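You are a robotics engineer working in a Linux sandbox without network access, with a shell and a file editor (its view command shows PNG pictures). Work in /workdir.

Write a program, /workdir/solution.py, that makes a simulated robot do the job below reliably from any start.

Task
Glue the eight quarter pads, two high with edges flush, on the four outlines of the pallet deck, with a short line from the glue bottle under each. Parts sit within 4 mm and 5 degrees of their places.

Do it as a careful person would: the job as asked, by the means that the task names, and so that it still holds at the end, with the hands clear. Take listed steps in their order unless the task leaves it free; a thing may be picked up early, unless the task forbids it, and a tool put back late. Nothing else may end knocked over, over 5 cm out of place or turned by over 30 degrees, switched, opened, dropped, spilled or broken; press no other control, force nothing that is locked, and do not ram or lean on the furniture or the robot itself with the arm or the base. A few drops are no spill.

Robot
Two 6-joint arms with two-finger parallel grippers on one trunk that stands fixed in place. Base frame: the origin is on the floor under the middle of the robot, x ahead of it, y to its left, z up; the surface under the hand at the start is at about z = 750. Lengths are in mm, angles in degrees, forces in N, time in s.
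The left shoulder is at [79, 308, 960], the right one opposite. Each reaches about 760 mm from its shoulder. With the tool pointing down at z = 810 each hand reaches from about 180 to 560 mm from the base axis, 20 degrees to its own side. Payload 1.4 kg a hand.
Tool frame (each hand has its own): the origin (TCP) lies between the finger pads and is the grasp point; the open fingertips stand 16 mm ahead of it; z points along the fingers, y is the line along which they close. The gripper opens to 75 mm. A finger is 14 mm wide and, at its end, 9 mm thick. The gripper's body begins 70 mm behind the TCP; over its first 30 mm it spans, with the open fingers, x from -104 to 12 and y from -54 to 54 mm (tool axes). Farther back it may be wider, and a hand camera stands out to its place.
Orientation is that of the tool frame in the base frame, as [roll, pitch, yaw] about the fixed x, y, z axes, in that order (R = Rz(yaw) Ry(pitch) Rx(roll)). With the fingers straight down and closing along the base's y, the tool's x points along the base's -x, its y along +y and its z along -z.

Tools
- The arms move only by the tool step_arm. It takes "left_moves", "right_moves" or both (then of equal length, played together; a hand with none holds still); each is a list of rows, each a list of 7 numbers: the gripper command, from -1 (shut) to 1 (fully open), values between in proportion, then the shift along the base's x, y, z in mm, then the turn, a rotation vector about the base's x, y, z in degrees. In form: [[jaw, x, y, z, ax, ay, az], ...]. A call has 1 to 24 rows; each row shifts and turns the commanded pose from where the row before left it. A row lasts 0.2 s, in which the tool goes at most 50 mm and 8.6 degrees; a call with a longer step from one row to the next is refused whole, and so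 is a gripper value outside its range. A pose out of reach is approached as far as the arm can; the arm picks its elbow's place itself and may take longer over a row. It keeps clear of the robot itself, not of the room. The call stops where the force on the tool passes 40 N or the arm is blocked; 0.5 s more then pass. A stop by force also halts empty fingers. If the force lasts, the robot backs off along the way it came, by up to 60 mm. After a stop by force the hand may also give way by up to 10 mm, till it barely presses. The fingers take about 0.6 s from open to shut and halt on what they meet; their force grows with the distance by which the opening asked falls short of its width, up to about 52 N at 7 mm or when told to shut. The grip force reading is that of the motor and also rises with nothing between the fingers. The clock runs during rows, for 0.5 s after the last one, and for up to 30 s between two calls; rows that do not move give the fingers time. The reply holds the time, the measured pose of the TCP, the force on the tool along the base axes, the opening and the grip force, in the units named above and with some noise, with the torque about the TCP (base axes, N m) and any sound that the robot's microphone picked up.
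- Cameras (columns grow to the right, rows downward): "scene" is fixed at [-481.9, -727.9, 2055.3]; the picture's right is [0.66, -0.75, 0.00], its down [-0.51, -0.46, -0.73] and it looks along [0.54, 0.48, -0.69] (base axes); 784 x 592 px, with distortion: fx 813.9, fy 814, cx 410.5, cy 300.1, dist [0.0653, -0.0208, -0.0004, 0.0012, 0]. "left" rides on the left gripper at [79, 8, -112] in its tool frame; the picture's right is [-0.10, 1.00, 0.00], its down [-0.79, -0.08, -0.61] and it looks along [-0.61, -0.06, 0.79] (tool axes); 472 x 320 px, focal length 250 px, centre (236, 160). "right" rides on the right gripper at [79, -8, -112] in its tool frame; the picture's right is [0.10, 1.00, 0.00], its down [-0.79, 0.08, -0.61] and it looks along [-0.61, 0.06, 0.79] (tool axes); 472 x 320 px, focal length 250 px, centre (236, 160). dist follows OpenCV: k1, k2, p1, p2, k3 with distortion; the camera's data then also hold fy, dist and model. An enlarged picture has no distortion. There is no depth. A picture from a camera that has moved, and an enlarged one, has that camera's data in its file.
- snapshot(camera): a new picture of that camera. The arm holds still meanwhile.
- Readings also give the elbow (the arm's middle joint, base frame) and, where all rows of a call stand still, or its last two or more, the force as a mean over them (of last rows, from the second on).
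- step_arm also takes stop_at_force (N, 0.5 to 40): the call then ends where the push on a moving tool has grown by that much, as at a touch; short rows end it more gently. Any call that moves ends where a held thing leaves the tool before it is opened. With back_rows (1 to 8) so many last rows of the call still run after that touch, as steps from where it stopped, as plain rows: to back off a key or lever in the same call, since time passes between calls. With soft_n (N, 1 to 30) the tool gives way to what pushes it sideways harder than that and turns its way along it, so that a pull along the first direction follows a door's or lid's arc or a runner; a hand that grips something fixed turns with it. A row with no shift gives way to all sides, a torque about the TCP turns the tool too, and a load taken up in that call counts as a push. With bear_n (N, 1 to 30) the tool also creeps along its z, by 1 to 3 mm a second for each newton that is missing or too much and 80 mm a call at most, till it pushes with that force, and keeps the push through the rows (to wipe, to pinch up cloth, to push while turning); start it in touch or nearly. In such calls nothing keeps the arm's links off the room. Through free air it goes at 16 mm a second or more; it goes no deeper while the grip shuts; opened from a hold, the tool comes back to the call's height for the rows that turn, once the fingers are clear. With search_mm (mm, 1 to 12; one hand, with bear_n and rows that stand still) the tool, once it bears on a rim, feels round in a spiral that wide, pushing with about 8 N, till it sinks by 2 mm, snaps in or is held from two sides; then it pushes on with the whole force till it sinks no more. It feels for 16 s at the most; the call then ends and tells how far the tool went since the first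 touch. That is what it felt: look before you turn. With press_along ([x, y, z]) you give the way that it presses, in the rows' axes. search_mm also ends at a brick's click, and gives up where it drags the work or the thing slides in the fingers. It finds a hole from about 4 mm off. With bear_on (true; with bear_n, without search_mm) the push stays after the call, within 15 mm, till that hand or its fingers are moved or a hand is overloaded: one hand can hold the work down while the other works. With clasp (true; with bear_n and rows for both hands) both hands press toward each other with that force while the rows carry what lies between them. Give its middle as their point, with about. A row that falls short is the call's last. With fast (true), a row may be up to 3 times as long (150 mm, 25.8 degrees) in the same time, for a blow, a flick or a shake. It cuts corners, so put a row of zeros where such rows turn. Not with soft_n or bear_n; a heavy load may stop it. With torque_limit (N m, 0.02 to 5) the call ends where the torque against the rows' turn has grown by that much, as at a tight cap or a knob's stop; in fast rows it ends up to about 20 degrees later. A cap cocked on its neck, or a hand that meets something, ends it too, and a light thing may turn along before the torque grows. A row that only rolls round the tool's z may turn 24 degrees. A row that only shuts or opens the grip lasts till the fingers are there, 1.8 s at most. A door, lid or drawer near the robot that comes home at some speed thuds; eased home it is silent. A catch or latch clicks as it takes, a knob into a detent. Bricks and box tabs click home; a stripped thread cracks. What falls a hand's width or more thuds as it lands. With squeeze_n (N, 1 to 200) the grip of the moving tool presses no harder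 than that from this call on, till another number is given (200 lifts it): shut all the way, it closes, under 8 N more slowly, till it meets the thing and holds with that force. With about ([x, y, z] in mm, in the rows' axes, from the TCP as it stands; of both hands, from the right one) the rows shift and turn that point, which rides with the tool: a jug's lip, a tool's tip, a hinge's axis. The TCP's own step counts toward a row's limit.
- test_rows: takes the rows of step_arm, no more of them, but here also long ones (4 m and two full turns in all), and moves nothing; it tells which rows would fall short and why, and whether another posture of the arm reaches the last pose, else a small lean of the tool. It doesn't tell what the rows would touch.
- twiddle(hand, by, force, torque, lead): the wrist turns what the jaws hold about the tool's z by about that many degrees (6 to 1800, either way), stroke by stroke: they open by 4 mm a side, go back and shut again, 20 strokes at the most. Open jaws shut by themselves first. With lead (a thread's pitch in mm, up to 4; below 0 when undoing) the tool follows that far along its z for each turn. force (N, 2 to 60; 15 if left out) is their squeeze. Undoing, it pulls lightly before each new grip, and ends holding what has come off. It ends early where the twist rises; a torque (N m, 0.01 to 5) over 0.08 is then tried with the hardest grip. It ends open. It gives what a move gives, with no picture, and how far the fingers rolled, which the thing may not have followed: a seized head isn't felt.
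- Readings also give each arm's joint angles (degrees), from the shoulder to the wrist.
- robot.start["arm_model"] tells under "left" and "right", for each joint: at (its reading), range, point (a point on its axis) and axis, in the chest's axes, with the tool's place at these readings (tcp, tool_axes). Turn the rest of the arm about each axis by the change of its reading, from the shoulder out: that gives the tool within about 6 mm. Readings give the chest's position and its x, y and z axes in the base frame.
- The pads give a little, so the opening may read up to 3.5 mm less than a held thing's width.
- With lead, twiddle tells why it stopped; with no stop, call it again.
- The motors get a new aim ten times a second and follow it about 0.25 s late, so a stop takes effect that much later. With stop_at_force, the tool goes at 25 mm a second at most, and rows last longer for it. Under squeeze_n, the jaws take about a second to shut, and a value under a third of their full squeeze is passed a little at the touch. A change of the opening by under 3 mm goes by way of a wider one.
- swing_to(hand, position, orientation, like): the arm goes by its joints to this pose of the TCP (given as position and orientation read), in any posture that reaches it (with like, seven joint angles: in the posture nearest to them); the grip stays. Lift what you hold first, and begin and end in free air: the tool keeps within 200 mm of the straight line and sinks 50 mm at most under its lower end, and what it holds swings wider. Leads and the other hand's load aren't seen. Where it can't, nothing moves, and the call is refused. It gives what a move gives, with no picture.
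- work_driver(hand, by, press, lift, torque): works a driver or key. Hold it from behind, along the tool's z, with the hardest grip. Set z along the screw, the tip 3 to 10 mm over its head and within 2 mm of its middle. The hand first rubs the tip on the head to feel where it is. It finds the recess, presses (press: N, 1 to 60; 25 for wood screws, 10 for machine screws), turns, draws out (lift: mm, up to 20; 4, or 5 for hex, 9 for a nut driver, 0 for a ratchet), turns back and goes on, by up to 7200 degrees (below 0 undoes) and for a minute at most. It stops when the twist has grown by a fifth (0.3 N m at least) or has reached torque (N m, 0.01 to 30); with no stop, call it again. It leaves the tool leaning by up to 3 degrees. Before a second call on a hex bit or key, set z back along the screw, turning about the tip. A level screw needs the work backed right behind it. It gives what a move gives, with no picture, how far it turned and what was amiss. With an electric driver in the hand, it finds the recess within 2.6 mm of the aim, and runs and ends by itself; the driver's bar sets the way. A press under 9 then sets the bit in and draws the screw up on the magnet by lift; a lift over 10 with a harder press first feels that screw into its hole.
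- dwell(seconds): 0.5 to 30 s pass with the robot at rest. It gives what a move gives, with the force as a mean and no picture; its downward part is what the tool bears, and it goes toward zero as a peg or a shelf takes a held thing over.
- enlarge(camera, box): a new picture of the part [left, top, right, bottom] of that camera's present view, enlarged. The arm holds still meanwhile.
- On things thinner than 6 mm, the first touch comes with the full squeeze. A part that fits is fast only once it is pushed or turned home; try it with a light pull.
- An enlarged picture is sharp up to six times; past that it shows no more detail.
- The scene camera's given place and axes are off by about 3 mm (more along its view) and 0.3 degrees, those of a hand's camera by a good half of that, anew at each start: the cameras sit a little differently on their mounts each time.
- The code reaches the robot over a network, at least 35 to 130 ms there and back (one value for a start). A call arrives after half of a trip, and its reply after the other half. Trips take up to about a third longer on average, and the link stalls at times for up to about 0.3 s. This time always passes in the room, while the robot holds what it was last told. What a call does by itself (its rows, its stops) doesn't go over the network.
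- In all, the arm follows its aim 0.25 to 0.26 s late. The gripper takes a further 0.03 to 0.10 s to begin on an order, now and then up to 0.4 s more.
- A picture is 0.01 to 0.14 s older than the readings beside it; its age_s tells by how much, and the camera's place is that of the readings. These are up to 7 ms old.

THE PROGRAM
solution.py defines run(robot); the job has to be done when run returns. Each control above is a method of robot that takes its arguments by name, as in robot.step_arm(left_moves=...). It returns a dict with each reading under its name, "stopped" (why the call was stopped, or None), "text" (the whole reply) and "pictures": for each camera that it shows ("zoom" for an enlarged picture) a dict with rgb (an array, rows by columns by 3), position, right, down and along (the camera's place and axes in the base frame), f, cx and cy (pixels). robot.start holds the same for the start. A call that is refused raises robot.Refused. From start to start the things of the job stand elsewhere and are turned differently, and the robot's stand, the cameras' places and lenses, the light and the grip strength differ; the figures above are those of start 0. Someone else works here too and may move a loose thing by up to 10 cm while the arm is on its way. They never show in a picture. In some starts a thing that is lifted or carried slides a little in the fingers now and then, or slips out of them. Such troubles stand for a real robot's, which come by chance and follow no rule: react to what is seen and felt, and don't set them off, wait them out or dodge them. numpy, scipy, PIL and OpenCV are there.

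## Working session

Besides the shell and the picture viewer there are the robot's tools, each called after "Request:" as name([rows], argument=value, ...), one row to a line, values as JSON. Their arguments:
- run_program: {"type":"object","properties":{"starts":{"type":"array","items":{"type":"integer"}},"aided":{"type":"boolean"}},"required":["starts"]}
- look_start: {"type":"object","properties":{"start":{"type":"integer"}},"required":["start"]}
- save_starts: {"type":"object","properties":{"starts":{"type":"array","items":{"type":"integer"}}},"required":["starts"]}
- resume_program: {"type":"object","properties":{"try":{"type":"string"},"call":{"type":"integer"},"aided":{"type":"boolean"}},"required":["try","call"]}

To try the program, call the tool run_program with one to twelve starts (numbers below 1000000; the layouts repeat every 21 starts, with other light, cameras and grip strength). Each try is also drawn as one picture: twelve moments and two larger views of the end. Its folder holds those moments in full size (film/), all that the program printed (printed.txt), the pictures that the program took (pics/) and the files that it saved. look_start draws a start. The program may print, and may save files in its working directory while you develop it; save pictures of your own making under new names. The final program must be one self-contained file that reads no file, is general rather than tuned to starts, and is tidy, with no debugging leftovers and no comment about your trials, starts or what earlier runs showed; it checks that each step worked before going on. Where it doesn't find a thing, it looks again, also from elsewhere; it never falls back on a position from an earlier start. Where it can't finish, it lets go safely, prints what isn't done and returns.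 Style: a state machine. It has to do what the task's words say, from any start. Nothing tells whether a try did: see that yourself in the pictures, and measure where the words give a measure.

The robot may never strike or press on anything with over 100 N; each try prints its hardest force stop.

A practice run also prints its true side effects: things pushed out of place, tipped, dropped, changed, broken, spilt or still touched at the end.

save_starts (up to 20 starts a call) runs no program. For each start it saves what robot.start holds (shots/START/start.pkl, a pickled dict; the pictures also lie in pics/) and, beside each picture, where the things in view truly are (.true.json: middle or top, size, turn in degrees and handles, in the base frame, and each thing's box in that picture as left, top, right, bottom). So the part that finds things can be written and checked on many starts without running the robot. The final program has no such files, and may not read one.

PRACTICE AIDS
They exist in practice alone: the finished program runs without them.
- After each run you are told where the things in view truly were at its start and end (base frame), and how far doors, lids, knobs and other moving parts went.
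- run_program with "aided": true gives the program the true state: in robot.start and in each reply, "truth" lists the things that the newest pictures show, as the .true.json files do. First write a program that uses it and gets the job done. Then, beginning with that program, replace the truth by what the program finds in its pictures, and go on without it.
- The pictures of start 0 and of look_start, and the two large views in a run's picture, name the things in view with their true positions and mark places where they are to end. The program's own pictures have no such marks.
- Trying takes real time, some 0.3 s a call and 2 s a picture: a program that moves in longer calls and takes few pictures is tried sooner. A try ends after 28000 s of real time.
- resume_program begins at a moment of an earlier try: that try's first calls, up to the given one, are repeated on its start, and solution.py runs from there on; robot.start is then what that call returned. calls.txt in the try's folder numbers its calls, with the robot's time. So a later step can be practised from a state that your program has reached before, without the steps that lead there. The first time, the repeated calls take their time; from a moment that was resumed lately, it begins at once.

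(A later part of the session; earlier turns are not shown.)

```bash
cd /workdir; cat src/10_base* src/20_vision*
```

```text
"""Glue eight quarter pads, two high and flush, on the four outlines of the pallet deck.

The job is a state machine (class Job, at the end). Lengths are in mm and angles in degrees.
Poses are 4 x 4 matrices in the base frame; most helpers also take stacks of them.
"""
import re
from collections import namedtuple
from dataclasses import dataclass
from itertools import product

import cv2
import numpy as np
from numpy.linalg import inv, norm
from scipy.optimize import least_squares, linear_sum_assignment
from scipy.spatial.transform import Rotation

# ------------------------------------------------------------------------------------ the things

TABLE = 750.0
PAD = np.array([50.0, 26.5, 15.0])          # half sizes; a pad's frame lies in its middle
LINER = 1.2                                 # the thickness of its top and bottom sheets
DECK = np.array([150.0, 100.0, 7.5])        # half sizes; the deck's frame lies on its top
DECK_TOP = 773.0
PROPPED = 4.4                               # the deck's slope with its far part on the jig's stops
OUTLINES = [(x, y) for y in (61.5, -61.5) for x in (-88.0, 88.0)]
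OUTLINE = (51.5, 28.0)                      # half sizes, to the middle of the printed line
BOTTLE_RADIUS = 21.0                        # the bottle's frame lies at its tip, which points down
BOTTLE_LENGTH = 142.0
LABEL = (78.0, 128.0)                       # the black band, measured from the tip
BOTTLE_GRIP = 88.0                          # where the fingers take it, near its weight's middle
HOLDER_FLOOR, HOLDER_RIM = 768.0, 821.0
BENCH = ((-425.0, 470.0), (-150.0, 380.0))  # the free work top round the deck, in the deck's frame


class Trouble(Exception):
    """A step didn't work as it should."""


# -------------------------------------------------------------------------------------- geometry

X, Y, Z = 0, 1, 2


def shift(x=0.0, y=0.0, z=0.0):
    offset = np.stack(np.broadcast_arrays(x, y, z), -1)
    pose = np.tile(np.eye(4), offset.shape[:-1] + (1, 1))
    pose[..., :3, 3] = offset
    return pose


def turn(axis, degrees):
    angle = np.radians(degrees)
    pose = np.tile(np.eye(4), np.shape(angle) + (1, 1))
    i, j = (axis + 1) % 3, (axis + 2) % 3
    pose[..., i, i] = pose[..., j, j] = np.cos(angle)
    pose[..., j, i], pose[..., i, j] = np.sin(angle), -np.sin(angle)
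    return pose


def twist(step):
    """The pose for a shift and a rotation vector (six numbers)."""
    step = np.asarray(step, float)
    pose = shift(*step[..., :3].T)
    pose[..., :3, :3] = Rotation.from_rotvec(step[..., 3:], degrees=True).as_matrix()
    return pose


def untwist(pose):
    rotation = Rotation.from_matrix(pose[..., :3, :3]).as_rotvec(degrees=True)
    return np.concatenate([pose[..., :3, 3], rotation], -1)


def step_between(a, b):
    """The shift and the turn, along the base axes, that lead from one pose to another."""
    step = untwist(b @ inv(a))
    step[..., :3] = b[..., :3, 3] - a[..., :3, 3]
    return step


def apply(pose, points):
    return np.asarray(points) @ np.swapaxes(pose[..., :3, :3], -1, -2) + pose[..., None, :3, 3]


def flat(x, y, z, yaw=0.0):
    return shift(x, y, z) @ turn(Z, yaw)


def heading(vector):
    return np.degrees(np.arctan2(vector[..., 1], vector[..., 0]))


def levelled(pose, z):
    return flat(pose[0, 3], pose[1, 3], z, heading(pose[:3, 0]))


def apart(a, b):
    """The distance between two poses as seen from above."""
    return norm(a[..., :2, 3] - b[..., :2, 3], axis=-1)


def likeness(poses, others):
    """For each pose: 1 for each of the others that it equals, and less for one that it is near to."""
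    return sum(np.exp(-norm((poses - other)[..., :3, :] * [90, 90, 90, 1], axis=(-2, -1)) / 35) for other in others)


def raised(pose, by):
    return shift(z=by) @ pose


def combinations(*values):
    return np.array(list(product(*values)), float).T


def pointing(tilt):
    """Fingers down and leaning towards +x by tilt, with the camera on the -x side."""
    return turn(Y, 180.0 - np.asarray(tilt))


# An upright solid in its own frame: a box of half sizes `half`, its sides rounded out by `radius`.
Solid = namedtuple("Solid", "pose half radius", defaults=(0.0,))


def block(frame, xs, ys, zs):
    low, high = np.array([xs, ys, zs], float).T
    return Solid(frame @ shift(*(low + high) / 2), (high - low) / 2)


def column(place, radius, bottom, top):
    middle = shift(place[0, 3], place[1, 3], (bottom + top) / 2)
    return Solid(middle, np.array([0.0, 0.0, (top - bottom) / 2]), radius)


def distance(points, solids):
    """The signed distance from each point to the nearest of the solids."""
    def outside(a, b):
        return np.hypot(np.maximum(a, 0), np.maximum(b, 0)) + np.minimum(np.maximum(a, b), 0)

    nearest = np.full(points.shape[:-1], np.inf)
    for pose, half, radius in solids:
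        d = np.abs((points - pose[:3, 3]) @ pose[:3, :3]) - half
        nearest = np.minimum(nearest, outside(outside(d[..., 0], d[..., 1]) - radius, d[..., 2]))
    return nearest


def rim(half, spacing, gap=0.0):
    """Points along the sides of a rectangle at z = 0, and their outward normals."""
    points, normals = [], []
    for axis, sign in product((X, Y), (-1, 1)):
        length = half[1 - axis] - gap
        for along in np.linspace(-length, length, int(2 * length / spacing) + 1):
            normals.append(sign * np.eye(3)[axis])
            points.append(normals[-1] * half[axis] + np.eye(3)[1 - axis] * along)
    return np.array(points), np.array(normals)


# ------------------------------------------------------------------------------------ kinematics

UPPER_ARM, FOREARM, FOREARM_BEND = 264.0, np.hypot(245, 60), np.degrees(np.arctan2(60, 245))
WRIST_TO_TCP = shift(44.0, 0.0, 166.3)
LONGEST_SPAN = 513.5        # from shoulder to forearm's end; the elbow is never quite straight
JOINT_RANGE = np.array([[-148, -88, FOREARM_BEND + 12, -86, 3, -117], [173, 118, 173, 86, 177, 117]])
JOINT_STIFFNESS = np.array([80, 80, 80, 10, 10, 10.0])      # N m per radian
JOINT_FRICTION = np.array([0.24, 0.72, 0.52, 0.46, 0.28, 0.38])   # as a lag in degrees
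FINGERTIP = 16.0
SHELF = block(np.eye(4), (-78, 161), (-431, 431), (802, 864))    # the robot's own shoulder plate


def finger(sign, opening):
    """The corners of one finger's cross-sections, in the tool frame."""
    sections = ((FINGERTIP, -7, 7, 9), (0, -17, 7, 9), (-22, -39, 9, 13),
                (-42, -65, 10, 19), (-49, -93, 11, 21), (-70, -93, 12, 27))
    return np.array([(x, sign * (opening / 2 + y), z)
                     for z, back, front, thick in sections for x in (back, front) for y in (0, thick)])


class Chain:
    """The kinematics of one arm (side 1: left, -1: right), whose stand may be a little off."""

    def __init__(self, side, stand_error=np.zeros(6)):
        self.side = side
        self.stand = shift(60.0, 300.0 * side, 960.0) @ twist(stand_error)

    def links(self, q):
        """The frames of shoulder, elbow, forearm's end, wrist and tool."""
        q = np.moveaxis(np.asarray(q), -1, 0)
        shoulder = self.stand @ turn(Z, -self.side * q[0]) @ shift(20.0)
        elbow = shoulder @ turn(Y, q[1]) @ shift(z=UPPER_ARM)
        forearm = elbow @ turn(Y, q[2] - 90) @ shift(245.0, 0.0, 60.0)
        wrist = forearm @ turn(Y, q[3] - 90) @ shift(z=-74.0)
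        hand = wrist @ turn(X, self.side * (q[4] - 90)) @ turn(Z, self.side * q[5]) @ turn(Y, 180.0)
        return shoulder, elbow, forearm, wrist, hand @ WRIST_TO_TCP

    def forward(self, q):
        return self.links(q)[-1]

    def inverse(self, pose):
        """The joint angles for a tool pose; out of reach, the arm is stretched towards it."""
        def corner(a, b, opposite):
            return np.degrees(np.arccos(np.clip((a * a + b * b - opposite ** 2) / (2 * a * b), -1, 1)))

        hand = inv(self.stand) @ pose @ inv(WRIST_TO_TCP)
        wrist = hand[..., :3, 3]
        swing = heading(wrist)
        r = turn(Z, -swing) @ hand @ turn(Y, 180.0)
        pitch = np.arctan2(r[..., 0, 2], r[..., 2, 2])
        lean = -np.degrees(np.arcsin(np.clip(r[..., 1, 2], -1, 1)))
        spin = np.degrees(np.arctan2(r[..., 1, 0], r[..., 1, 1]))
        out = norm(wrist[..., :2], axis=-1) - 20 + 74 * np.sin(pitch)
        up = wrist[..., 2] + 74 * np.cos(pitch)
        span = np.minimum(np.hypot(out, up), LONGEST_SPAN)
        shoulder = np.degrees(np.arctan2(out, up)) - corner(UPPER_ARM, span, FOREARM)
        elbow = 180 - corner(UPPER_ARM, FOREARM, span) + FOREARM_BEND
        nod = np.degrees(pitch) - shoulder - elbow + 180
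        return np.stack([-self.side * swing, shoulder, elbow, nod, 90 + self.side * lean, self.side * spin], -1)

    def weight_moments(self, q):
        """How hard the arm's own weight bears on each joint, in rough units."""
        frames = self.links(q)
        r = [(frame[..., :3, 3] * frames[0][..., :3, 0]).sum(-1) / 100 for frame in frames]
        masses = [((r[0] + r[1]) / 2, 1.4), ((r[1] + r[2]) / 2, 1.0), (r[3], 0.8), ((r[3] + r[4]) / 2, 0.7)]
        moments = [sum((at - r[j]) * mass for at, mass in masses[j:]) for j in range(3)]
        sideways = 0.6 * self.side * (frames[4][..., :3, 2] * frames[0][..., :3, 1]).sum(-1)
        return np.stack([0 * sideways, *moments, sideways, 0 * sideways], -1)

    def give(self, q, force, point):
        """How far the joints give way when the hand exerts a force at a point of the tool frame."""
        places = apply(self.forward(q[:, None] + np.vstack([np.zeros(6), 0.01 * np.eye(6)])), [point])[:, :, 0]
        levers = (places[:, 1:] - places[:, :1]) / np.radians(0.01) / 1000
        return np.degrees(levers @ np.asarray(force, float) / JOINT_STIFFNESS)

    def guard_gap(self, q, opening):
        """How far the fingers are from where the robot, which goes by its motors, shuns its own shelf."""
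        sections = np.reshape([finger(sign, opening) for sign in (-1, 1)], (2, -1, 4, 3))
        points = np.linspace(sections[:, :-1], sections[:, 1:], 3).reshape(-1, 3)
        points[points[:, X] > 0, X] *= 0.6
        return distance(apply(self.forward(q), points), [SHELF]).min(-1) - 7.5

    def clearance(self, q, opening, solids, load=None):
        """The gap between the solids and balls that cover the arm, its hand and what that holds."""
        shoulder, elbow, forearm, wrist, tool = self.links(q)
        hand = [(*point, 1.5) for sign in (-1, 1) for point in finger(sign, opening)]
        hand += [(x, y, -87, 21) for x in (-88, -60, -32, -4) for y in (-45, -15, 15, 45)]
        hand += [(-44, 0, -128, 42), (-44, 0, -166, 42), (40, 0, -115, 16), (84, 0, -119, 29)]
        hand = np.array(hand, float) if load is None else np.vstack([hand, load])
        centres = np.concatenate([apply(tool, hand[:, :3]), apply(wrist, [(55, 0, 0)]), apply(elbow, [(0, 0, 0)]),
                                  apply(forearm, [(0, 0, 0), (-70, 0, 0), (-140, 0, 0)])], -2)
        upper_arm = np.linspace(raised(shoulder, -90.0)[..., :3, 3], elbow[..., :3, 3], 8, axis=-2)
        camera = apply(tool, [(84, 0, -119)])
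        camera_gap = np.minimum(norm(upper_arm - camera, axis=-1).min(-1) - 104, camera[..., 0, Z] - 26 - TABLE)
        return np.minimum((distance(centres, solids) - np.r_[hand[:, 3], 44, 50, 45, 40, 40]).min(-1), camera_gap)


# ---------------------------------------------------------------------------------------- vision

# Points on the edges of a model, with the way along each edge, the way out, and what it looks like.
Edges = namedtuple("Edges", "points along outward respond")
Fit = namedtuple("Fit", "pose shown found information")


def camera_pose(picture):
    pose = shift(*picture["position"])
    pose[:3, :3] = np.array([picture["right"], picture["down"], picture["along"]]).T
    return pose


def shape_of(solid):
    """Points all over the box round a solid."""
    return apply(solid.pose, combinations(*[np.linspace(-1, 1, 7)] * 3).T * (solid.half + [solid.radius, solid.radius, 0]))


class View:
    """A picture, the pose of its camera, and the part of it that the robot's own hand leaves free."""

    def __init__(self, picture, camera, body, fingers):
        self.rgb = np.asarray(picture["rgb"], np.float32)
        self.smooth = cv2.GaussianBlur(self.rgb, (0, 0), 0.7)
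        self.camera, self.eye = camera, camera[:3, 3]
        self.focal = np.array([picture["f"], picture.get("fy", picture["f"])])
        self.centre = np.array([picture["cx"], picture["cy"]]) - 0.5
        self.dist = picture.get("dist", np.zeros(5))
        self.frame = np.zeros(self.rgb.shape[:2], np.uint8)
        self.frame[3:-3, 3:-3] = 1
        self.beyond_body = self.without(body, self.frame)
        self.free = self.without(fingers, self.beyond_body)

    def pixels(self, points):
        local = (points - self.eye) @ self.camera[:3, :3]
        ray = np.clip(local[..., :2] / np.maximum(local[..., 2:], 1.0), -3, 3)
        u, v = ray[..., 0], ray[..., 1]
        k1, k2, p1, p2, k3 = self.dist
        r = np.minimum(u * u + v * v, 0.6)
        gain = 1 + r * (k1 + r * (k2 + r * k3))
        bent = np.stack([u * gain + 2 * p1 * u * v + p2 * (r + 2 * u * u),
                         v * gain + 2 * p2 * u * v + p1 * (r + 2 * v * v)], -1)
        return bent * self.focal + self.centre

    def without(self, shapes, mask=None, margin=2):
        """The free part of the picture, less these convex shapes (each a set of points) and a margin."""
        mask = (self.free if mask is None else mask).copy()
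        for shape in shapes:
            ahead = shape[(shape - self.eye) @ self.camera[:3, 2] > 0]
            if len(ahead):
                outline = cv2.convexHull(np.round(self.pixels(ahead)).astype(np.int32))
                cv2.fillConvexPoly(mask, outline, 0)
                cv2.polylines(mask, [outline], True, 0, 2 * margin + 1)
        return mask

    def sample(self, image, pixels):
        grid = pixels.reshape(-1, pixels.shape[-2], 2).astype(np.float32)
        return cv2.remap(image, grid, None, cv2.INTER_LINEAR).reshape(pixels.shape[:-1] + image.shape[2:])

    def shows(self, points, mask=None):
        return self.sample(self.free if mask is None else mask, self.pixels(points)) > 0

    def cardboard(self):
        """From -1 to 1 for each pixel: how much it looks like a lit cardboard top."""
        rgb = cv2.GaussianBlur(self.rgb, (0, 0), 0.8)
        amount = orange(rgb)
        tinted = amount > 0.35 * rgb[..., 0] + 5
        bright = np.percentile(amount[tinted], 92) if tinted.any() else 255.0
        return (np.clip((amount / bright - 0.35) * 5, 0, 1) * tinted * 2 - 1).astype(np.float32)


def orange(rgb):
    return rgb[..., 0] - rgb[..., 2]


# Each of the next five rates every place along colour profiles that cross an edge outwards
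# (two samples a pixel); zero means "not here".

def printed_line(profiles):
    level = np.log(profiles[..., 0] + 5)
    dip = np.minimum(level[:, :-12], level[:, 12:]) - level[:, 6:-6]
    tinted = orange(profiles) > 0.3 * profiles[..., 0] + 5
< truncated lines 335-384 >
...ges.points))
    slope = ((moved - at) * across).sum(-1).T / 0.01
    return offset[found], slope[found]


def track(view, pose, model, spread, reaches=(8, 5, 3, 2.5)):
    """Fit a model to the picture. `model(pose)` lists its edges in view; `spread` is the doubt
    about the given pose, for the shift along and the turn about its own axes."""
    prior = np.diag(1 / (np.asarray(spread, float) + 1e-4) ** 2)
    state = np.zeros(6)
    for reach in reaches:
        now = pose @ twist(state)
        groups = [edges for edges in model(now) if len(edges.points)]
        if not groups:
            return Fit(pose, 0, 0, prior)
        offset, slope = (np.concatenate(part) for part in zip(*[measure(view, now, e, reach) for e in groups]))
        step, scale = np.zeros(6), float(reach)
        for _ in range(6):
            weight = 1 / (1 + ((offset - slope @ step) / scale) ** 2) ** 2
            information = slope.T @ (slope * weight[:, None]) + prior
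            step = np.linalg.solve(information, slope.T @ (offset * weight) - prior @ state)
            scale = max(0.7 * scale, reach / 3)
        state += step
    found = int((np.abs(offset - slope @ step) < 1.0).sum())
    return Fit(pose @ twist(state), sum(len(edges.points) for edges in groups), found, information)


def flat_edges(view, pose, points, normals, respond, mask):
    keep = view.shows(apply(pose, points), mask)
    return Edges(points[keep], np.cross([0, 0, 1.0], normals[keep]), normals[keep], respond)


def outline_edges(view, frame, place, mask=None):
    """The printed outline round `place`, which is given in `frame`."""
    points, normals = rim(OUTLINE, 4.0, 3.0)
    return flat_edges(view, frame, apply(place, points), normals, printed_line, mask)


def foot_edges(view, frame, place, mask):
    """The outer edge of an outline, which is all that shows of it round a laid pad."""
    points, normals = rim(np.add(OUTLINE, 1.3), 4.0, 3.0)
    return flat_edges(view, frame, apply(place, points), -normals, cardboard_edge, mask)


def top_edges(view, frame, pad=np.eye(4), mask=None):
    """The edges of the top of a pad, whose pose is given in `frame`."""
    points, normals = rim(PAD, 4.0, 3.0)
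    return flat_edges(view, frame, apply(pad @ shift(z=PAD[Z]), points), normals @ pad[:3, :3].T, cardboard_edge, mask)


def by_contrast(view, frame, edges):
    """Split the edges of a top into strong ones, over a side face in view, and those that may be faint."""
    points, along, outward, _ = edges
    towards = apply(inv(frame), [view.eye]) - points
    strong = (towards * outward).sum(1) > 0.12 * norm(towards, axis=1)
    return [Edges(points[strong] - [0, 0, LINER / 2], along[strong], outward[strong], cardboard_edge),
            Edges(points[~strong], along[~strong], outward[~strong], faint_edge)]


def rectangles(view, evidence, plane, area, half, cell, least):
    """Rectangles in an area of a level plane that the evidence (an image, -1 to 1) fills, best first."""
    xs, ys = (np.arange(low - 60, high + 60, cell) for low, high in area)
    points = apply(plane, np.stack(np.broadcast_arrays(xs, ys[:, None], 0.0), -1))
    steep = view.eye[Z] - plane[Z, 3] > 0.25 * norm(points - view.eye, axis=-1)
    plan = (view.sample(evidence, view.pixels(points)) * steep).astype(np.float32)
    size = int(norm(half[:2]) / cell) + 5
    u, v = np.meshgrid(*[np.arange(-size, size + 1) * cell] * 2)
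    angles = np.arange(0, 180, 10.0)
    scores = []
    for angle in np.radians(angles):
        beyond = np.maximum(np.abs(u * np.cos(angle) + v * np.sin(angle)) - half[X],
                            np.abs(v * np.cos(angle) - u * np.sin(angle)) - half[Y])
        inside, round_it = beyond < 0, (beyond > 0.5 * cell) & (beyond < 3 * cell)
        pattern = inside / inside.sum() - 0.6 * round_it / round_it.sum()
        scores.append(cv2.filter2D(plan, -1, pattern.astype(np.float32), borderType=cv2.BORDER_CONSTANT))
    best, which = np.max(scores, 0), np.argmax(scores, 0)
    found = []
    while best.max() > least and len(found) < 14:
        row, col = np.unravel_index(best.argmax(), best.shape)
        found.append(plane @ flat(xs[col], ys[row], 0.0, angles[which[row, col]]))
        best[np.hypot(xs - xs[col], ys[:, None] - ys[row]) < 1.7 * half[Y]] = -1
    return found


def fit_deck(view, guess):
    """The bare deck near a rough guess, by its four outlines; None if they aren't there."""
    def model(pose):
        return [outline_edges(view, pose, shift(x, y)) for x, y in OUTLINES]

    starts = [guess @ shift(x, y) for x, y in ((0, 0), (12, 0), (-12, 0), (0, 12), (0, -12))]
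    fits = [track(view, start, model, (30, 30, 20, 4, 4, 6), (12, 12, 8, 5, 3, 2.5)) for start in starts]
    fit = max(fits, key=lambda fit: fit.found)
    return fit if fit.found > max(110, 0.5 * fit.shown) else None


def deck_candidates(view):
    """Large cardboard rectangles within the robot's reach, with their y axes away from it."""
    found = rectangles(view, view.cardboard() * view.free, shift(z=DECK_TOP), ((0, 750), (-750, 750)), DECK + 8, 7.0, 0.3)
    found = [pose for pose in found if norm(pose[:2, 3]) < 720][:3]
    return [pose if pose[:2, 1] @ pose[:2, 3] > 0 else pose @ turn(Z, 180.0) for pose in found]


def fit_pad(view, guess, spread=(15, 15, 2, 0.3, 0.3, 15), reaches=(8, 5, 3, 2.5), mask=None, least=42):
    """A loose pad near a guess; None unless most of its top's edges are found."""
    fit = track(view, guess, lambda pose: [top_edges(view, pose, mask=mask)], spread, reaches)
    if fit.found < max(least, 0.7 * fit.shown):
        return None
    points, normals = rim(PAD, 10.0, 6.0)
    towards = apply(inv(fit.pose), [view.eye]) - points
    facing = (towards * normals).sum(1) > 0.2 * norm(towards, axis=1)
    top = view.sample(view.rgb, view.pixels(apply(fit.pose, points - 8 * normals + [0, 0, PAD[Z]])))[:, 0]
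    sides = view.sample(view.rgb, view.pixels(apply(fit.pose, points)))[facing, 0]
    return fit if len(sides) == 0 or np.median(sides) < 0.75 * np.median(top) else None


def agreement(view, poses, edges, gap):
    """For each pose, how well the picture shows cardboard that ends at these edges (0 to 1),
    going by the colours `gap` pixels to either side."""
    at = view.pixels(apply(poses, edges.points))
    along = view.pixels(apply(poses, edges.points + edges.along)) - at
    across = along[..., ::-1] * [gap, -gap] / (norm(along, axis=-1, keepdims=True) + 1e-9)
    out = view.pixels(apply(poses[0], edges.points + edges.outward)) - at[0]
    across *= np.sign((out * across[0]).sum(-1, keepdims=True))
    inside, outside = view.sample(view.smooth, at - across), view.sample(view.smooth, at + across)
    tinted = np.clip((orange(inside) / (inside[..., 0] + 8) - 0.25) / 0.15, 0, 1)
    return (tinted * np.tanh(norm(np.log((outside + 8) / (inside + 8)), axis=-1) / 0.5)).mean(1)


def search(view, guess, edges, spread):
    """Find cardboard far from a guess, by trying many poses and closing in on the best of them."""
    random, spread = np.random.default_rng(0), np.asarray(spread, float)
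    best = np.zeros((1, 6))
    for scatter, gap in ((1.0, 6.0), (0.35, 4.5), (0.2, 3.0), (0.12, 2.0), (0.07, 1.5), (0.04, 1.5)):
        states = best[random.integers(len(best), size=1500)] + scatter * spread * random.normal(size=(1500, 6))
        states[:len(best)] = best
        scores = agreement(view, guess @ twist(states), edges, gap)
        order = np.argsort(0.004 * ((states / (spread + 1e-6)) ** 2).sum(1) - scores)[:40]
        best = states[order]
    return guess @ twist(best[0]), scores[order[0]]


def held_edges(view, pose):
    """The edges of a held pad: those of its top and, where its near end shows, of both liners there."""
    points, along, outward, _ = top_edges(view, pose, mask=view.beyond_body)
    if apply(inv(pose), [view.eye])[0, X] < -PAD[X]:
        points[outward[:, X] < 0, Z] -= LINER
    if apply(inv(pose), [view.eye])[0, X] < -PAD[X] - 10:
        low = np.linspace(-PAD, PAD * [-1, 1, -1], 22)[1:-1]
        low = low[view.shows(apply(pose, low), view.frame)]
        points, along, outward = map(np.vstack, ((points, low), (along, 0 * low + [0, 1, 0]), (outward, 0 * low + [0, 0, -1])))
    return Edges(points, along, outward, cardboard_end)


def fit_held_pad(view, guess):
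    """The pad between the fingers: where it should be, unless the picture clearly shows that it has slid."""
    def fit_within(spread):
        pose, score = search(view, guess, held_edges(view, guess), spread)
        return track(view, pose, lambda pose: [held_edges(view, pose)], (1.5, 0.5, 1.5, 0.3, 1.0, 0.3), (3, 2.5, 2)), score

    (fit, score), (slid, slid_score) = fit_within((2.5, 1.5, 2.5, 0.4, 0.7, 0.5)), fit_within((3.0, 1.5, 6.0, 0.4, 6.0, 0.5))
    if slid_score > score + 0.06 and slid.found >= fit.found:
        fit, score = slid, slid_score
    return fit if score > 0.5 and fit.found >= 0.4 * fit.shown else None


def follow_slide(view, pose):
    """The pose of a held pad: the given one, unless the picture shows that it has slid down."""
    slides = np.r_[0, -3:20:0.5]
    scores = agreement(view, pose @ shift(z=-slides), held_edges(view, pose), 1.0)
    slide = slides[scores.argmax()]
    if slide <= 1.5 or scores.max() < scores[np.abs(slides) <= 1].max() + 0.05:
        return pose
    return track(view, pose @ shift(z=-slide), lambda pose: [held_edges(view, pose)],
                 (1.0, 0.3, 1.0, 0.1, 0.6, 0.2), (3, 2.5, 2)).pose


def pad_has_gone(view, pose):
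    """Whether the near end of a pad's top, right under the hand, is no longer where it was."""
    points, along, outward, respond = held_edges(view, pose)
    near = outward[:, X] < 0
    if near.sum() < 6 or apply(inv(pose), [view.eye])[0, X] > -PAD[X] - 10:
        return False
    offsets, _ = measure(view, pose, Edges(points[near], along[near], outward[near], respond), 9)
    return (np.abs(offsets) < 7).sum() < 0.5 * near.sum()


def pad_lies_at(view, pose, mask):
    """Whether the edges of a pad's top show at this pose, where its dark sides set them off."""
    edges = by_contrast(view, pose, top_edges(view, pose, mask=mask))[0]
    return len(edges.points) >= 6 and (np.abs(measure(view, pose, edges, 7)[0]) < 4).sum() >= 0.5 * len(edges.points)


def glue_on(view, surface):
    """For each millimetre along a pad's place, how many across it are white."""
    x, y = np.meshgrid(np.arange(-45.0, 46), np.arange(-22.0, 23))
    colour = view.sample(view.rgb, view.pixels(apply(surface, np.stack([x, y, 0 * x + 1], -1))))
    blue = colour[..., 2] / (colour[..., 0] + 1)
    return ((blue > np.median(blue) + 0.2) & (colour[..., 2] > 1.25 * np.median(colour[..., 2]))).sum(0)


def bottle_edges(view, pose, pivot=0.0):
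    """The two ends of the bottle's black band and the bottle's sides, in a frame `pivot` above its tip."""
    eye = apply(inv(pose), [view.eye])[0]
    edge_on = np.degrees(np.arccos(BOTTLE_RADIUS / max(norm(eye[:2]), BOTTLE_RADIUS)))
    ends = combinations(np.linspace(-0.75, 0.75, 13) * edge_on, LABEL)
    sides = combinations((-edge_on, edge_on), np.r_[56:76:3, 82:126:5])
    groups = []
    for (angle, z), respond in ((ends, label_edge), (sides, faint_edge)):
        frames = flat(0.0, 0.0, z - pivot, heading(eye) + angle) @ shift(BOTTLE_RADIUS)
        frames = frames[view.shows(apply(pose, frames[:, :3, 3]))]
        radial, around, up, points = np.moveaxis(frames[:, :3], -1, 0)
        away = up * np.sign(points[:, Z:] + pivot - np.mean(LABEL))
        groups.append(Edges(points, around, away, respond) if respond is label_edge else Edges(points, up, radial, respond))
    return groups


def shade(view, bottles, heights):
    """For each of these poses of the bottle, how light its near side is at those heights."""
    facing = bottles @ turn(Z, heading(apply(inv(bottles), [view.eye])[:, 0]))
    z, angle = combinations(heights, np.radians([-50, -17, 17, 50]))
    points = apply(facing, np.c_[BOTTLE_RADIUS * np.cos(angle), BOTTLE_RADIUS * np.sin(angle), z])
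    return np.percentile(view.sample(view.rgb, view.pixels(points)).mean(-1), 40, axis=1)


def fit_bottle(view, guess, spread=(15, 15, 1.5, 0.3, 0.3, 0), reaches=(8, 5, 3, 2.5), share=0.7):
    fit = track(view, guess, lambda pose: bottle_edges(view, pose), spread, reaches)
    return fit if fit.found >= max(20, share * fit.shown) else None


def fit_held_bottle(view, guess):
    """The bottle between the fingers, where it should be or else slid and turned some way."""
    pivot = shift(z=BOTTLE_GRIP)
    hinge = inv(guess)[:3, :3] @ view.tool[:3, Y]
    fits = []
    for pitch in (0, -10, 10):
        poses = guess @ pivot @ twist([0, 0, 0, *pitch * hinge]) @ inv(pivot) @ shift(z=np.arange(-56.0, 12))
        body = np.min([shade(view, poses, [LABEL[0] - below]) for below in (2, 6, 10)], 0)
        start = poses[np.argmax(body / (shade(view, poses, [LABEL[0] + 2, LABEL[0] + 5]) + 15))]
        fits.append(track(view, start @ pivot, lambda pose: bottle_edges(view, pose, BOTTLE_GRIP),
                          (4, 2, 4, 1.5, 5, 0), (12, 8, 5, 3, 2.5)))
        if fits[0].found >= max(30, 0.85 * fits[0].shown):
            break
    fit = max(fits, key=lambda fit: fit.found - 0.5 * fit.shown)
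    return fit._replace(pose=fit.pose @ inv(pivot)) if fit.found >= max(20, 0.55 * fit.shown) else None


def find_bottle(view, frame):
    """The bottle, upright in its holder, anywhere on the bench; None if the picture doesn't show it."""
    x, y = combinations(*[np.arange(*span, 4.0) for span in BENCH])
    tips = apply(frame, np.c_[x, y, 0 * x + HOLDER_FLOOR - TABLE])
    caps = (tips + [0, 0, BOTTLE_LENGTH]).reshape(len(np.unique(x)), -1, 3)
    colour = view.sample(view.rgb, view.pixels(caps)).reshape(-1, 3)
    tips = tips[view.shows(caps).ravel() & (colour.min(1) > 0.7 * colour.max(1)) & (colour.min(1) > 110)]
    if not len(tips):
        return None
    poses = shift(*tips.T)
    band = np.maximum(shade(view, poses, [LABEL[0] + 5, LABEL[0] + 9]), shade(view, poses, [LABEL[1] - 5, LABEL[1] - 9]))
    score = np.minimum(shade(view, poses, [LABEL[0] - 6]), shade(view, poses, [LABEL[1] + 6])) / (band + 15)
    for _ in range(3):
        best = poses[score.argmax()]
        fit = fit_bottle(view, best) if score.max() > 1.3 else None
        if fit and fit.shown > 45:
            return fit
        score[apart(poses, best) < 25] = 0
    return None


def find_pads(view, frame, deck, hidden=()):
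    """The pads that lie flat on the bench, as far as the picture shows them beside the hidden shapes."""
    mask = view.without(hidden)
    evidence = view.cardboard() * view.without([shape_of(Solid(deck, DECK + [10, 12, -7]))], mask)
    found = []
    for top in rectangles(view, evidence, raised(frame, 2 * PAD[Z]), BENCH, PAD, 4.0, 0.65):
        fit = fit_pad(view, raised(top, -PAD[Z]), mask=mask)
        if fit and all(apart(fit.pose, other) > 45 for other in found):
            found.append(fit.pose)
    return found
```

```bash
cd /workdir; sed -n 80,140p src/20_vision.py; cat src/30_arm.py
```

```text
def printed_line(profiles):
    level = np.log(profiles[..., 0] + 5)
    dip = np.minimum(level[:, :-12], level[:, 12:]) - level[:, 6:-6]
    tinted = orange(profiles) > 0.3 * profiles[..., 0] + 5
    return dip * (dip > 0.03) * tinted[:, :-12] * tinted[:, 12:]


def cardboard_edge(profiles):
    amount = orange(profiles)
    inside = amount[:, 3:-9]
    drop = inside - amount[:, 9:-3]
    sharp = (drop > 0.13 * inside + 3) & (amount[:, :-12] > 0.55 * amount.max(1, keepdims=True))
    sharp &= amount[:, :-12] > 0.3 * profiles[:, :-12, 0] + 5
    passed = np.cumsum((np.cumsum(sharp, 1) > 0) & ~sharp, 1) > 0
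    return drop * (sharp & ~passed)


def cardboard_end(profiles):
    amount = orange(profiles)
    drop = amount[:, 4:-8] - amount[:, 8:-4]
    return drop * (drop > 0.12 * amount[:, 4:-8] + 2.5)


def faint_edge(profiles):
    level = np.log(profiles + 8)
    step = norm(level[:, 8:-4] - level[:, 4:-8], axis=-1)
    return np.sqrt(step) * (step > 0.05)


def label_edge(profiles):
    level = profiles.mean(-1)
    rise = level[:, 9:-3] - level[:, 3:-9]
    return rise * (rise > 0.2 * level[:, 3:-9] + 4) / (level[:, :-12] + 30)


def measure(view, pose, edges, reach):
    """For the edges found within `reach` pixels: how far off they lie, and how a twist moves them."""
    at = view.pixels(apply(pose, edges.points))
    along = view.pixels(apply(pose, edges.points + 0.1 * edges.along)) - at
    along /= norm(along, axis=1, keepdims=True) + 1e-9
    across = along[:, ::-1] * [1, -1]
    out = view.pixels(apply(pose, edges.points + 0.1 * edges.outward)) - at
    across *= np.sign((across * out).sum(1, keepdims=True))
    steps = np.arange(-reach - 3, reach + 3.1, 0.5)
    grid = at[:, None] + steps[:, None] * across[:, None]
    profiles = sum(view.sample(view.rgb, grid + k * along[:, None]) for k in (-1.5, 0, 1.5)) / 3
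    response = edges.respond(cv2.GaussianBlur(profiles, (7, 1), 1.2))
    steps = steps[6:-6]
    peak = (response * np.exp(-0.5 * (steps / reach) ** 2)).argmax(1)
    near = response * (np.abs(np.arange(len(steps)) - peak[:, None]) <= 4)
    weight = np.maximum(near - 0.5 * near.max(1, keepdims=True), 0)
    found = (weight.sum(1) > 0) & (peak > 0) & (peak < len(steps) - 1)
    offset = (weight * steps).sum(1) / (weight.sum(1) + 1e-9)
    moved = view.pixels(apply(pose @ twist(np.eye(6) * 0.01), edges.points))
    slope = ((moved - at) * across).sum(-1).T / 0.01
    return offset[found], slope[found]


def track(view, pose, model, spread, reaches=(8, 5, 3, 2.5)):
    """Fit a model to the picture. `model(pose)` lists its edges in view; `spread` is the doubt
    about the given pose, for the shift along and the turn about its own axes."""

# ------------------------------------------------------------------------------------------ arms

OPEN = 75.0
SHOULDER = np.eye(6)[1]
ROW_GRAIN = np.repeat([0.1, 0.01], 3)      # the robot rounds the numbers of a row to these
# A thing to hold: balls that cover it and its weight's middle (in its own frame), and how to grip it.
Load = namedtuple("Load", "balls weight middle width squeeze")
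LOADS = {
    "pad": Load(np.array([(x, y, 0, 15) for x in (-38, -13, 13, 38) for y in (-14, 14)]), 0.2, (0, 0, 0), 53.0, 30.0),
    "bottle": Load(np.array([(0, 0, 9, 9), (0, 0, 24, 16), *[(0, 0, z, 23) for z in range(45, 126, 20)]]),
                   1.7, (0, 0, 80), 42.0, 200.0),
    "deck": Load(np.zeros((0, 4)), 2.2, (0, 0, 0), 53.0, 45.0),
}
Sighting = namedtuple("Sighting", "arm reading rising deck doubt")   # the deck in the camera's frame


class Arm:
    """One arm. The poses given to it and by it are true ones, as far as it is calibrated."""

    # Its errors: the joints' zeros, their sag and their play, the camera's mount, the arm's stand.
    USUAL = np.r_[[0] * 6, 0, 0.04, 0, 0.1, 0.2, 0, 0.12, [0.05] * 5, [0] * 12]
    DOUBT = np.r_[1.0, 1.0, 1.0, 2.5, 1.5, 2.5, 0.01, 0.04, 0.04, 0.3, 0.3, 0.01, [0.05] * 6,
                  [2.0] * 3, [0.2] * 3, 4.0, 4.0, 2.0, 0.6, 0.6, 0.01]

    def __init__(self, robot, hand):
        self.robot, self.hand = robot, hand
        self.side = 1 if hand == "left" else -1
        self.motors = self.chain = Chain(self.side)
        self.errors = self.USUAL.copy()
        self.reply = robot.start
        self.aim = self.read_pose()
        self.mount = inv(self.aim) @ camera_pose(robot.start["pictures"][hand])
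        self.adrift = False                  # whether the robot has changed that aim by itself
        self.lead = np.zeros(6)              # what the joints' aims need beyond their friction
        self.rising = np.zeros(6, int)       # the way each joint went last
        self.slack = np.zeros(6)             # how much of its friction each joint's aim has taken up
        self.jaw = OPEN
        self.holding = None                  # a key of LOADS
        self.in_hand = None                  # its pose in the tool frame
        self.taken_from = None               # its pose before it was lifted
        self.mishaps = []                    # the poses at which something went wrong
        self.rest = self.motors.stand @ turn(Z, 60.0 * self.side) @ shift(250.0, 0.0, 60.0) @ pointing(20.0)

    # -- readings

    def read_pose(self):
        pose = shift(*self.reply[f"{self.hand}_position"])
        pose[:3, :3] = Rotation.from_euler("xyz", self.reply[f"{self.hand}_orientation"], degrees=True).as_matrix()
        return pose

    def deviation(self, reading, rising, errors):
        """What to add to the motors' readings to get the true joint angles."""
        return errors[:6] + errors[6:12] * self.motors.weight_moments(reading) - errors[12:18] * (2 * rising - 1)

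    def tool_and_camera(self, reading, rising, errors):
        tool = Chain(self.side, errors[24:]).forward(reading + self.deviation(reading, rising, errors))
        return tool, tool @ self.mount @ twist(errors[18:24])

    @property
    def q(self):
        reading = self.motors.inverse(self.read_pose())
        return reading + self.deviation(reading, self.rising, self.errors)

    @property
    def pose(self):
        return self.chain.forward(self.q)

    @property
    def limits(self):
        return JOINT_RANGE + self.errors[:6]

    @property
    def opening(self):
        return self.reply[f"{self.hand}_gripper_width"]

    @property
    def borne(self):
        """The upward force on the tool."""
        return self.reply[f"{self.hand}_force"][Z]

    def look(self):
        picture = self.robot.snapshot(camera=self.hand)["pictures"][self.hand]
        reading = self.motors.inverse(self.read_pose())
        tool, camera = self.tool_and_camera(reading, self.rising, self.errors)
        body = shape_of(block(np.eye(4), (-104, 12), (-54, 54), (-100, -70)))
        fingers = [apply(tool, finger(sign, self.opening)) for sign in (-1, 1)]
        view = View(picture, camera, [apply(tool, body), shape_of(SHELF)], fingers)
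        view.reading, view.tool = reading, tool
        return view

    def effort(self, poses, opening, solids):
        """A cost for each pose that grows near the joints' limits and the solids; inf where it can't be."""
        q = self.chain.inverse(poses)
        margin = np.minimum(q - self.limits[0], self.limits[1] - q).min(-1)
        cost = np.full(margin.shape, np.inf)
        within = margin > 3
        if within.any():
            q = q[within]
            room = self.chain.clearance(q, opening, solids)
            near = (poses[within][:, X, 3] < 320) & (room > 0)
            room[near] = np.minimum(room[near], self.motors.guard_gap(q[near] - self.errors[:6], min(opening, 56)))
            strain = 30 * np.exp(-margin[within] / 7) + 40 * np.exp((JOINT_RANGE[0, 2] - q[:, 2]) / 12)
            cost[within] = np.where(room > 0, 25 * np.exp(-np.abs(room) / 5) + strain, np.inf)
        return cost + 30 * likeness(poses, self.mishaps)

    # -- motion

    def send(self, steps, **options):
        """Play the steps; long ones are split into rows."""
        parts = np.maximum(norm(steps[:, :3], axis=1) / 49, norm(steps[:, 3:], axis=1) / 8.4).astype(int) + 1
        gone = np.round(np.cumsum(np.repeat(steps / parts[:, None], parts, 0), 0) / ROW_GRAIN)
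        rows = [[2 * self.jaw / OPEN - 1, *row] for row in (np.diff(gone, axis=0, prepend=0) * ROW_GRAIN).tolist()]
        while rows:
            try:
                self.reply = self.robot.step_arm(**{f"{self.hand}_moves": rows[:24]}, **options)
            except self.robot.Refused as refusal:
                raise Trouble(f"a move was refused: {refusal}") from None
            if self.reply["stopped"]:
                self.aim, self.adrift = self.read_pose(), True
                raise Trouble(f"the {self.hand} arm was stopped: {self.reply['stopped']}")
            short = re.search(r"out of reach.*?row (\d+).*?short by ([\d.]+) mm and ([\d.]+)", self.reply["text"])
            played = int(short[1]) if short else 24      # a row that falls short is a call's last
            for row in rows[:played]:
                self.move_aim(row[1:])
            if short:
                self.take_back(float(short[2]), float(short[3]))
            rows = rows[played:]

    def move_aim(self, step):
        turned = twist([0, 0, 0, *step[3:]]) @ self.aim
        turned[:3, 3] = self.aim[:3, 3] + step[:3]
        self.aim = turned

    def take_back(self, millimetres, degrees):
        """Where a row falls short by so much, the robot puts its aim back to what it can reach."""
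        reached = self.motors.forward(self.motors.inverse(self.read_pose()) + self.slack + self.lead)
        step = step_between(self.aim, reached).reshape(2, 3)
        self.move_aim((step * np.minimum(1, np.c_[[millimetres, degrees]] / (norm(step, axis=1, keepdims=True) + 1e-9))).ravel())
        if millimetres > 12 or degrees > 8:
            raise Trouble(f"a pose is out of the {self.hand} arm's reach")

    def aim_at(self, angles):
        """Take the motors' aims through these joint angles, and give the arm time to get there."""
        poses = np.concatenate([self.aim[None], self.motors.forward(np.clip(angles, *JOINT_RANGE))])
        self.send(np.vstack([step_between(poses[:-1], poses[1:]), np.zeros((1, 6))]))

    def paced(self, path, speed):
        """Joint angles along a path, one set for each row: `speed` mm a row, eased at both ends."""
        poses = self.chain.forward(path)
        steps = step_between(poses[:-1], poses[1:])
        turns = np.maximum(norm(steps[:, 3:], axis=1), np.abs(np.diff(path, axis=0)).max(1))
        cost = np.maximum(norm(steps[:, :3], axis=1) / speed, turns / min(7.5, speed / 4))
        gone = np.r_[0, np.cumsum(cost + 1e-9)]
        rows = np.arange(int(gone[-1]) + (3 if gone[-1] > 1 else 2))
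        shares = np.cumsum(np.minimum(1, np.minimum((rows + 1) / 1.8, (len(rows) - rows) / 2.8)))
        return np.stack([np.interp(shares / shares[-1] * gone[-1], gone, joint) for joint in path.T], -1)

    def follow(self, path, speed, push=None, at=(0, 0, 0)):
        """Go along a path of joint angles, with the aims led ahead by what friction and load take.
        `push` is the force to exert at the point `at` of the tool frame, where the move touches."""
        rows, last = self.paced(path, speed), self.q
        rising = []
        for q in rows:
            moves = np.abs(q - last) > 0.03
            self.rising = np.where(moves, q > last, self.rising)
            last = np.where(moves, q, last)
            rising.append(self.rising)
        rising = np.array(rising)
        aims = rows - self.deviation(rows - self.errors[:6], rising, self.errors) + (2 * rising - 1) * JOINT_FRICTION
        if self.holding:
            load = LOADS[self.holding]
            aims += self.chain.give(rows, (0, 0, load.weight), apply(self.in_hand, [load.middle])[0])
        if push is not None:
            aims += self.chain.give(rows, push, at)
        self.slack = (2 * self.rising - 1) * JOINT_FRICTION
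        self.aim_at(aims + self.lead)
        if push is None and self.adrift:
            self.aim, self.adrift = self.motors.forward(aims[-1] + self.lead + self.q - rows[-1]), False
        elif push is None:
            self.lead = np.clip(self.lead + 0.7 * np.clip(rows[-1] - self.q, -0.8, 0.8), -1.6, 1.6)

    def line(self, *goals, speed=20.0, **contact):
        """Move the tool straight to one pose after the other."""
        shares = np.linspace(0, 1, 16)[:, None]
        poses = [a @ twist(shares * untwist(inv(a) @ b)) for a, b in zip((self.pose, *goals), goals)]
        self.follow(np.clip(self.chain.inverse(np.concatenate(poses)), *self.limits), speed, **contact)

    def settle(self, goal, within):
        """Make up for what the last move fell short of its goal."""
        for _ in range(3):
            if norm(step_between(self.pose, goal)[:3]) > within:
                self.line(goal, speed=8.0)

    def approach(self, goal):
        """Stop with the fingertips just above what they are to grip."""
        self.line(raised(goal, 32.0))
        self.settle(raised(goal, 32.0), 2.0)

    def descend(self, goal):
        """Bring the open fingers straight down round it."""
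        self.line(goal, speed=10.0)
        if self.pose[Z, 3] > goal[Z, 3] + 8:
            raise Trouble("the fingers don't get down")
        self.settle(goal, 3.0)

    def dip(self, height):
        """The turn of the shoulder that lowers the tool by so much."""
        return np.degrees(height / (apart(self.pose, self.chain.stand) - 20))

    def above(self, goal, height):
        """The pose from which the shoulder alone lowers the tool to the goal."""
        return self.chain.forward(self.chain.inverse(goal) - self.dip(height) * SHOULDER)

    def nudge(self, turns, share, steps=1):
        """Turn joints a little, taking up that share of their friction. A joint that is to stand
        still has its aim put in the middle of its friction, so that it doesn't creep."""
        slack = np.where(turns * self.slack > 0, self.slack, share * np.sign(turns) * JOINT_FRICTION)
        start = self.motors.inverse(self.aim) + slack - self.slack
        self.rising, self.slack = np.where(turns, turns > 0, self.rising), slack
        self.aim_at(start + np.linspace(1 / steps, 1, steps)[:, None] * turns)

    def trims(self, goal):
        """The turns of the shoulder and of the wrist that lead to a goal close by, and the wrist's share of the way."""
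        joints, needs = np.eye(6)[[1, 3, 4, 5]], [X, Y, Z, 5]
        effects = step_between(self.pose[None], self.chain.forward(self.q + 0.01 * joints))[:, needs] / 0.01
        turns = np.linalg.solve(effects.T, step_between(self.pose, goal)[needs])
        return turns[0], turns[1:] @ joints[1:], norm(turns[1:] @ effects[1:])

    def line_up(self, goal, height, within):
        """Stop so high above a goal close by, where the shoulder alone would lower the tool to it."""
        for attempt in range(8):
            drop, wrist, miss = self.trims(goal)
            drop -= self.dip(height)
            drop *= abs(drop) > self.dip(0.4 * height)
            if miss < within + 0.08 * attempt and not drop and not self.slack[[0, 2]].any():
                break
            if self.borne > 14:
                raise Trouble("the hand bears on something")
            wrist *= np.abs(wrist) > [0, 0, 0, 0.08, 0.12, 0.45]
            self.nudge(0.75 * wrist + 0.8 * drop * SHOULDER, 0.7)

    def touch_down(self, goal):
        """Lower the tool by the shoulder alone, till it is at the goal or gets no lower."""
        for _ in range(3):
            drop = self.trims(goal)[0]
            self.nudge((max(drop, 0.0) + self.dip(1.5)) * SHOULDER, 1.0, 2)
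            if not self.dip(0.7) < self.trims(goal)[0] < drop - self.dip(0.4) and self.trims(goal)[0] < self.dip(2.5):
                break

    def lift_off(self, height):
        """Raise the tool so far from where it is, by the shoulder alone, however hard it bears down."""
        strain = self.motors.inverse(self.aim) - self.motors.inverse(self.read_pose()) - self.slack - self.lead
        self.nudge(-(self.dip(height) + max(strain @ SHOULDER, 0.0)) * SHOULDER, 1.0)

    def press(self, force):
        """Bear straight down on what the tool touches."""
        self.aim_at(self.motors.inverse(self.aim) + self.chain.give(self.q[None], (0, 0, -force), (0, 0, 0)))

    def travel(self, goal, solids, speed=45.0):
        """Go to a pose by the lowest way that clears the solids."""
        start, end = self.q, np.clip(self.chain.inverse(goal), *self.limits)
        u = np.linspace(0, 1, 61)
        across = self.chain.forward(start + np.clip((u[:, None] - 0.12) / 0.76, 0, 1) * (end - start))
        arch = np.clip(np.minimum(u, 1 - u) / 0.22, 0, 1)
        least_lack, way, balls = np.inf, None, None
        if self.holding:
            balls = LOADS[self.holding].balls
            balls = np.c_[apply(self.in_hand, balls[:, :3]), balls[:, 3]]
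        for height in (0, 25, 50, 80, 120, 170, 230):
            path = np.clip(self.chain.inverse(raised(across, height * arch)), *self.limits)
            room = self.chain.clearance(path, max(self.jaw, self.opening), solids, balls)
            lack = (np.minimum(14, np.minimum(room[0] + 80 * u, room[-1] + 80 * (1 - u)) - 1) - room).max()
            if lack < least_lack - 1:
                least_lack, way = lack, path
            if lack <= 0:
                break
        if least_lack > 12:
            raise Trouble(f"no free way for the {self.hand} arm")
        self.follow(way, speed)
        if np.abs(self.q - way[-1]).max() > 2.5:
            self.line(goal)

    def grip(self, opening, squeeze=25.0):
        self.jaw = opening
        self.send(np.zeros((2, 6)), squeeze_n=squeeze)

    def take_hold(self, thing, pose, slack=2.5):
        """Shut the fingers on a thing, which is at that pose."""
        self.grip(0.0, LOADS[thing].squeeze)
        if not -5 < self.opening - LOADS[thing].width < slack:
            raise Trouble(f"the fingers shut to {self.opening:.0f} mm, not on the {thing}")
        self.holding, self.in_hand, self.taken_from = thing, inv(self.pose) @ pose, pose

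    def centre_hold(self):
        """Take the held pad to lie midway between the fingers, and square to them."""
        across = self.in_hand[:3, Y]
        square = twist([0, 0, 0, *np.degrees(np.cross(across, [0, np.sign(across[Y]), 0]))]) @ self.in_hand
        self.in_hand = shift(y=-square[Y, 3]) @ square

    def look_at_hold(self):
        view = self.look()
        if self.opening < 35:
            raise Trouble(f"the {self.holding} has left the fingers")
        return view

    def tool_for(self, pose):
        """The tool's pose that puts the held thing at that pose."""
        return pose @ inv(self.in_hand)

    def let_go(self, opening):
        if self.borne > 10:
            self.lift_off(0.0)
        self.holding = self.in_hand = None
        self.grip(opening)
        if self.opening < opening - 6:
            raise Trouble("the fingers don't open")

    def wait(self, seconds):
        self.reply = self.robot.dwell(seconds=float(np.clip(seconds, 0.5, 30)))


def calibrate(arms, sightings, deck):
    """Fit the arms' errors and the deck's pose to sightings of the deck; returns that pose."""
    arms = [arm for arm in arms if any(sighting.arm is arm for sighting in sightings)]
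    floor = np.diag([0.5, 0.5, 0.4, 0.08, 0.08, 0.08]) ** 2

    def unpack(x):
        return deck @ flat(x[0], x[1], 0.0, x[2]), x[3:].reshape(len(arms), -1)

    def residuals(x):
        pose, scores = unpack(x)
        parts = [x[3:]]
        for arm, score in zip(arms, scores):
            readings, rising, seen, doubt = map(np.array, zip(*[s[1:] for s in sightings if s.arm is arm]))
            _, cameras = arm.tool_and_camera(readings, rising, Arm.USUAL + score * Arm.DOUBT)
            error = untwist(inv(cameras @ seen) @ pose)
            error = np.linalg.solve(np.linalg.cholesky(doubt + floor), error[..., None]).ravel()
            parts.append(error / (1 + (error / 6) ** 2) ** 0.25)
        return np.concatenate(parts)

    start = np.r_[0, 0, 0, np.ravel([(arm.errors - Arm.USUAL) / Arm.DOUBT for arm in arms])]
    deck, scores = unpack(least_squares(residuals, start, ftol=1e-4).x)
    for arm, score in zip(arms, scores):
        arm.errors = Arm.USUAL + score * Arm.DOUBT
        arm.chain = Chain(arm.side, arm.errors[24:])
    return deck
```

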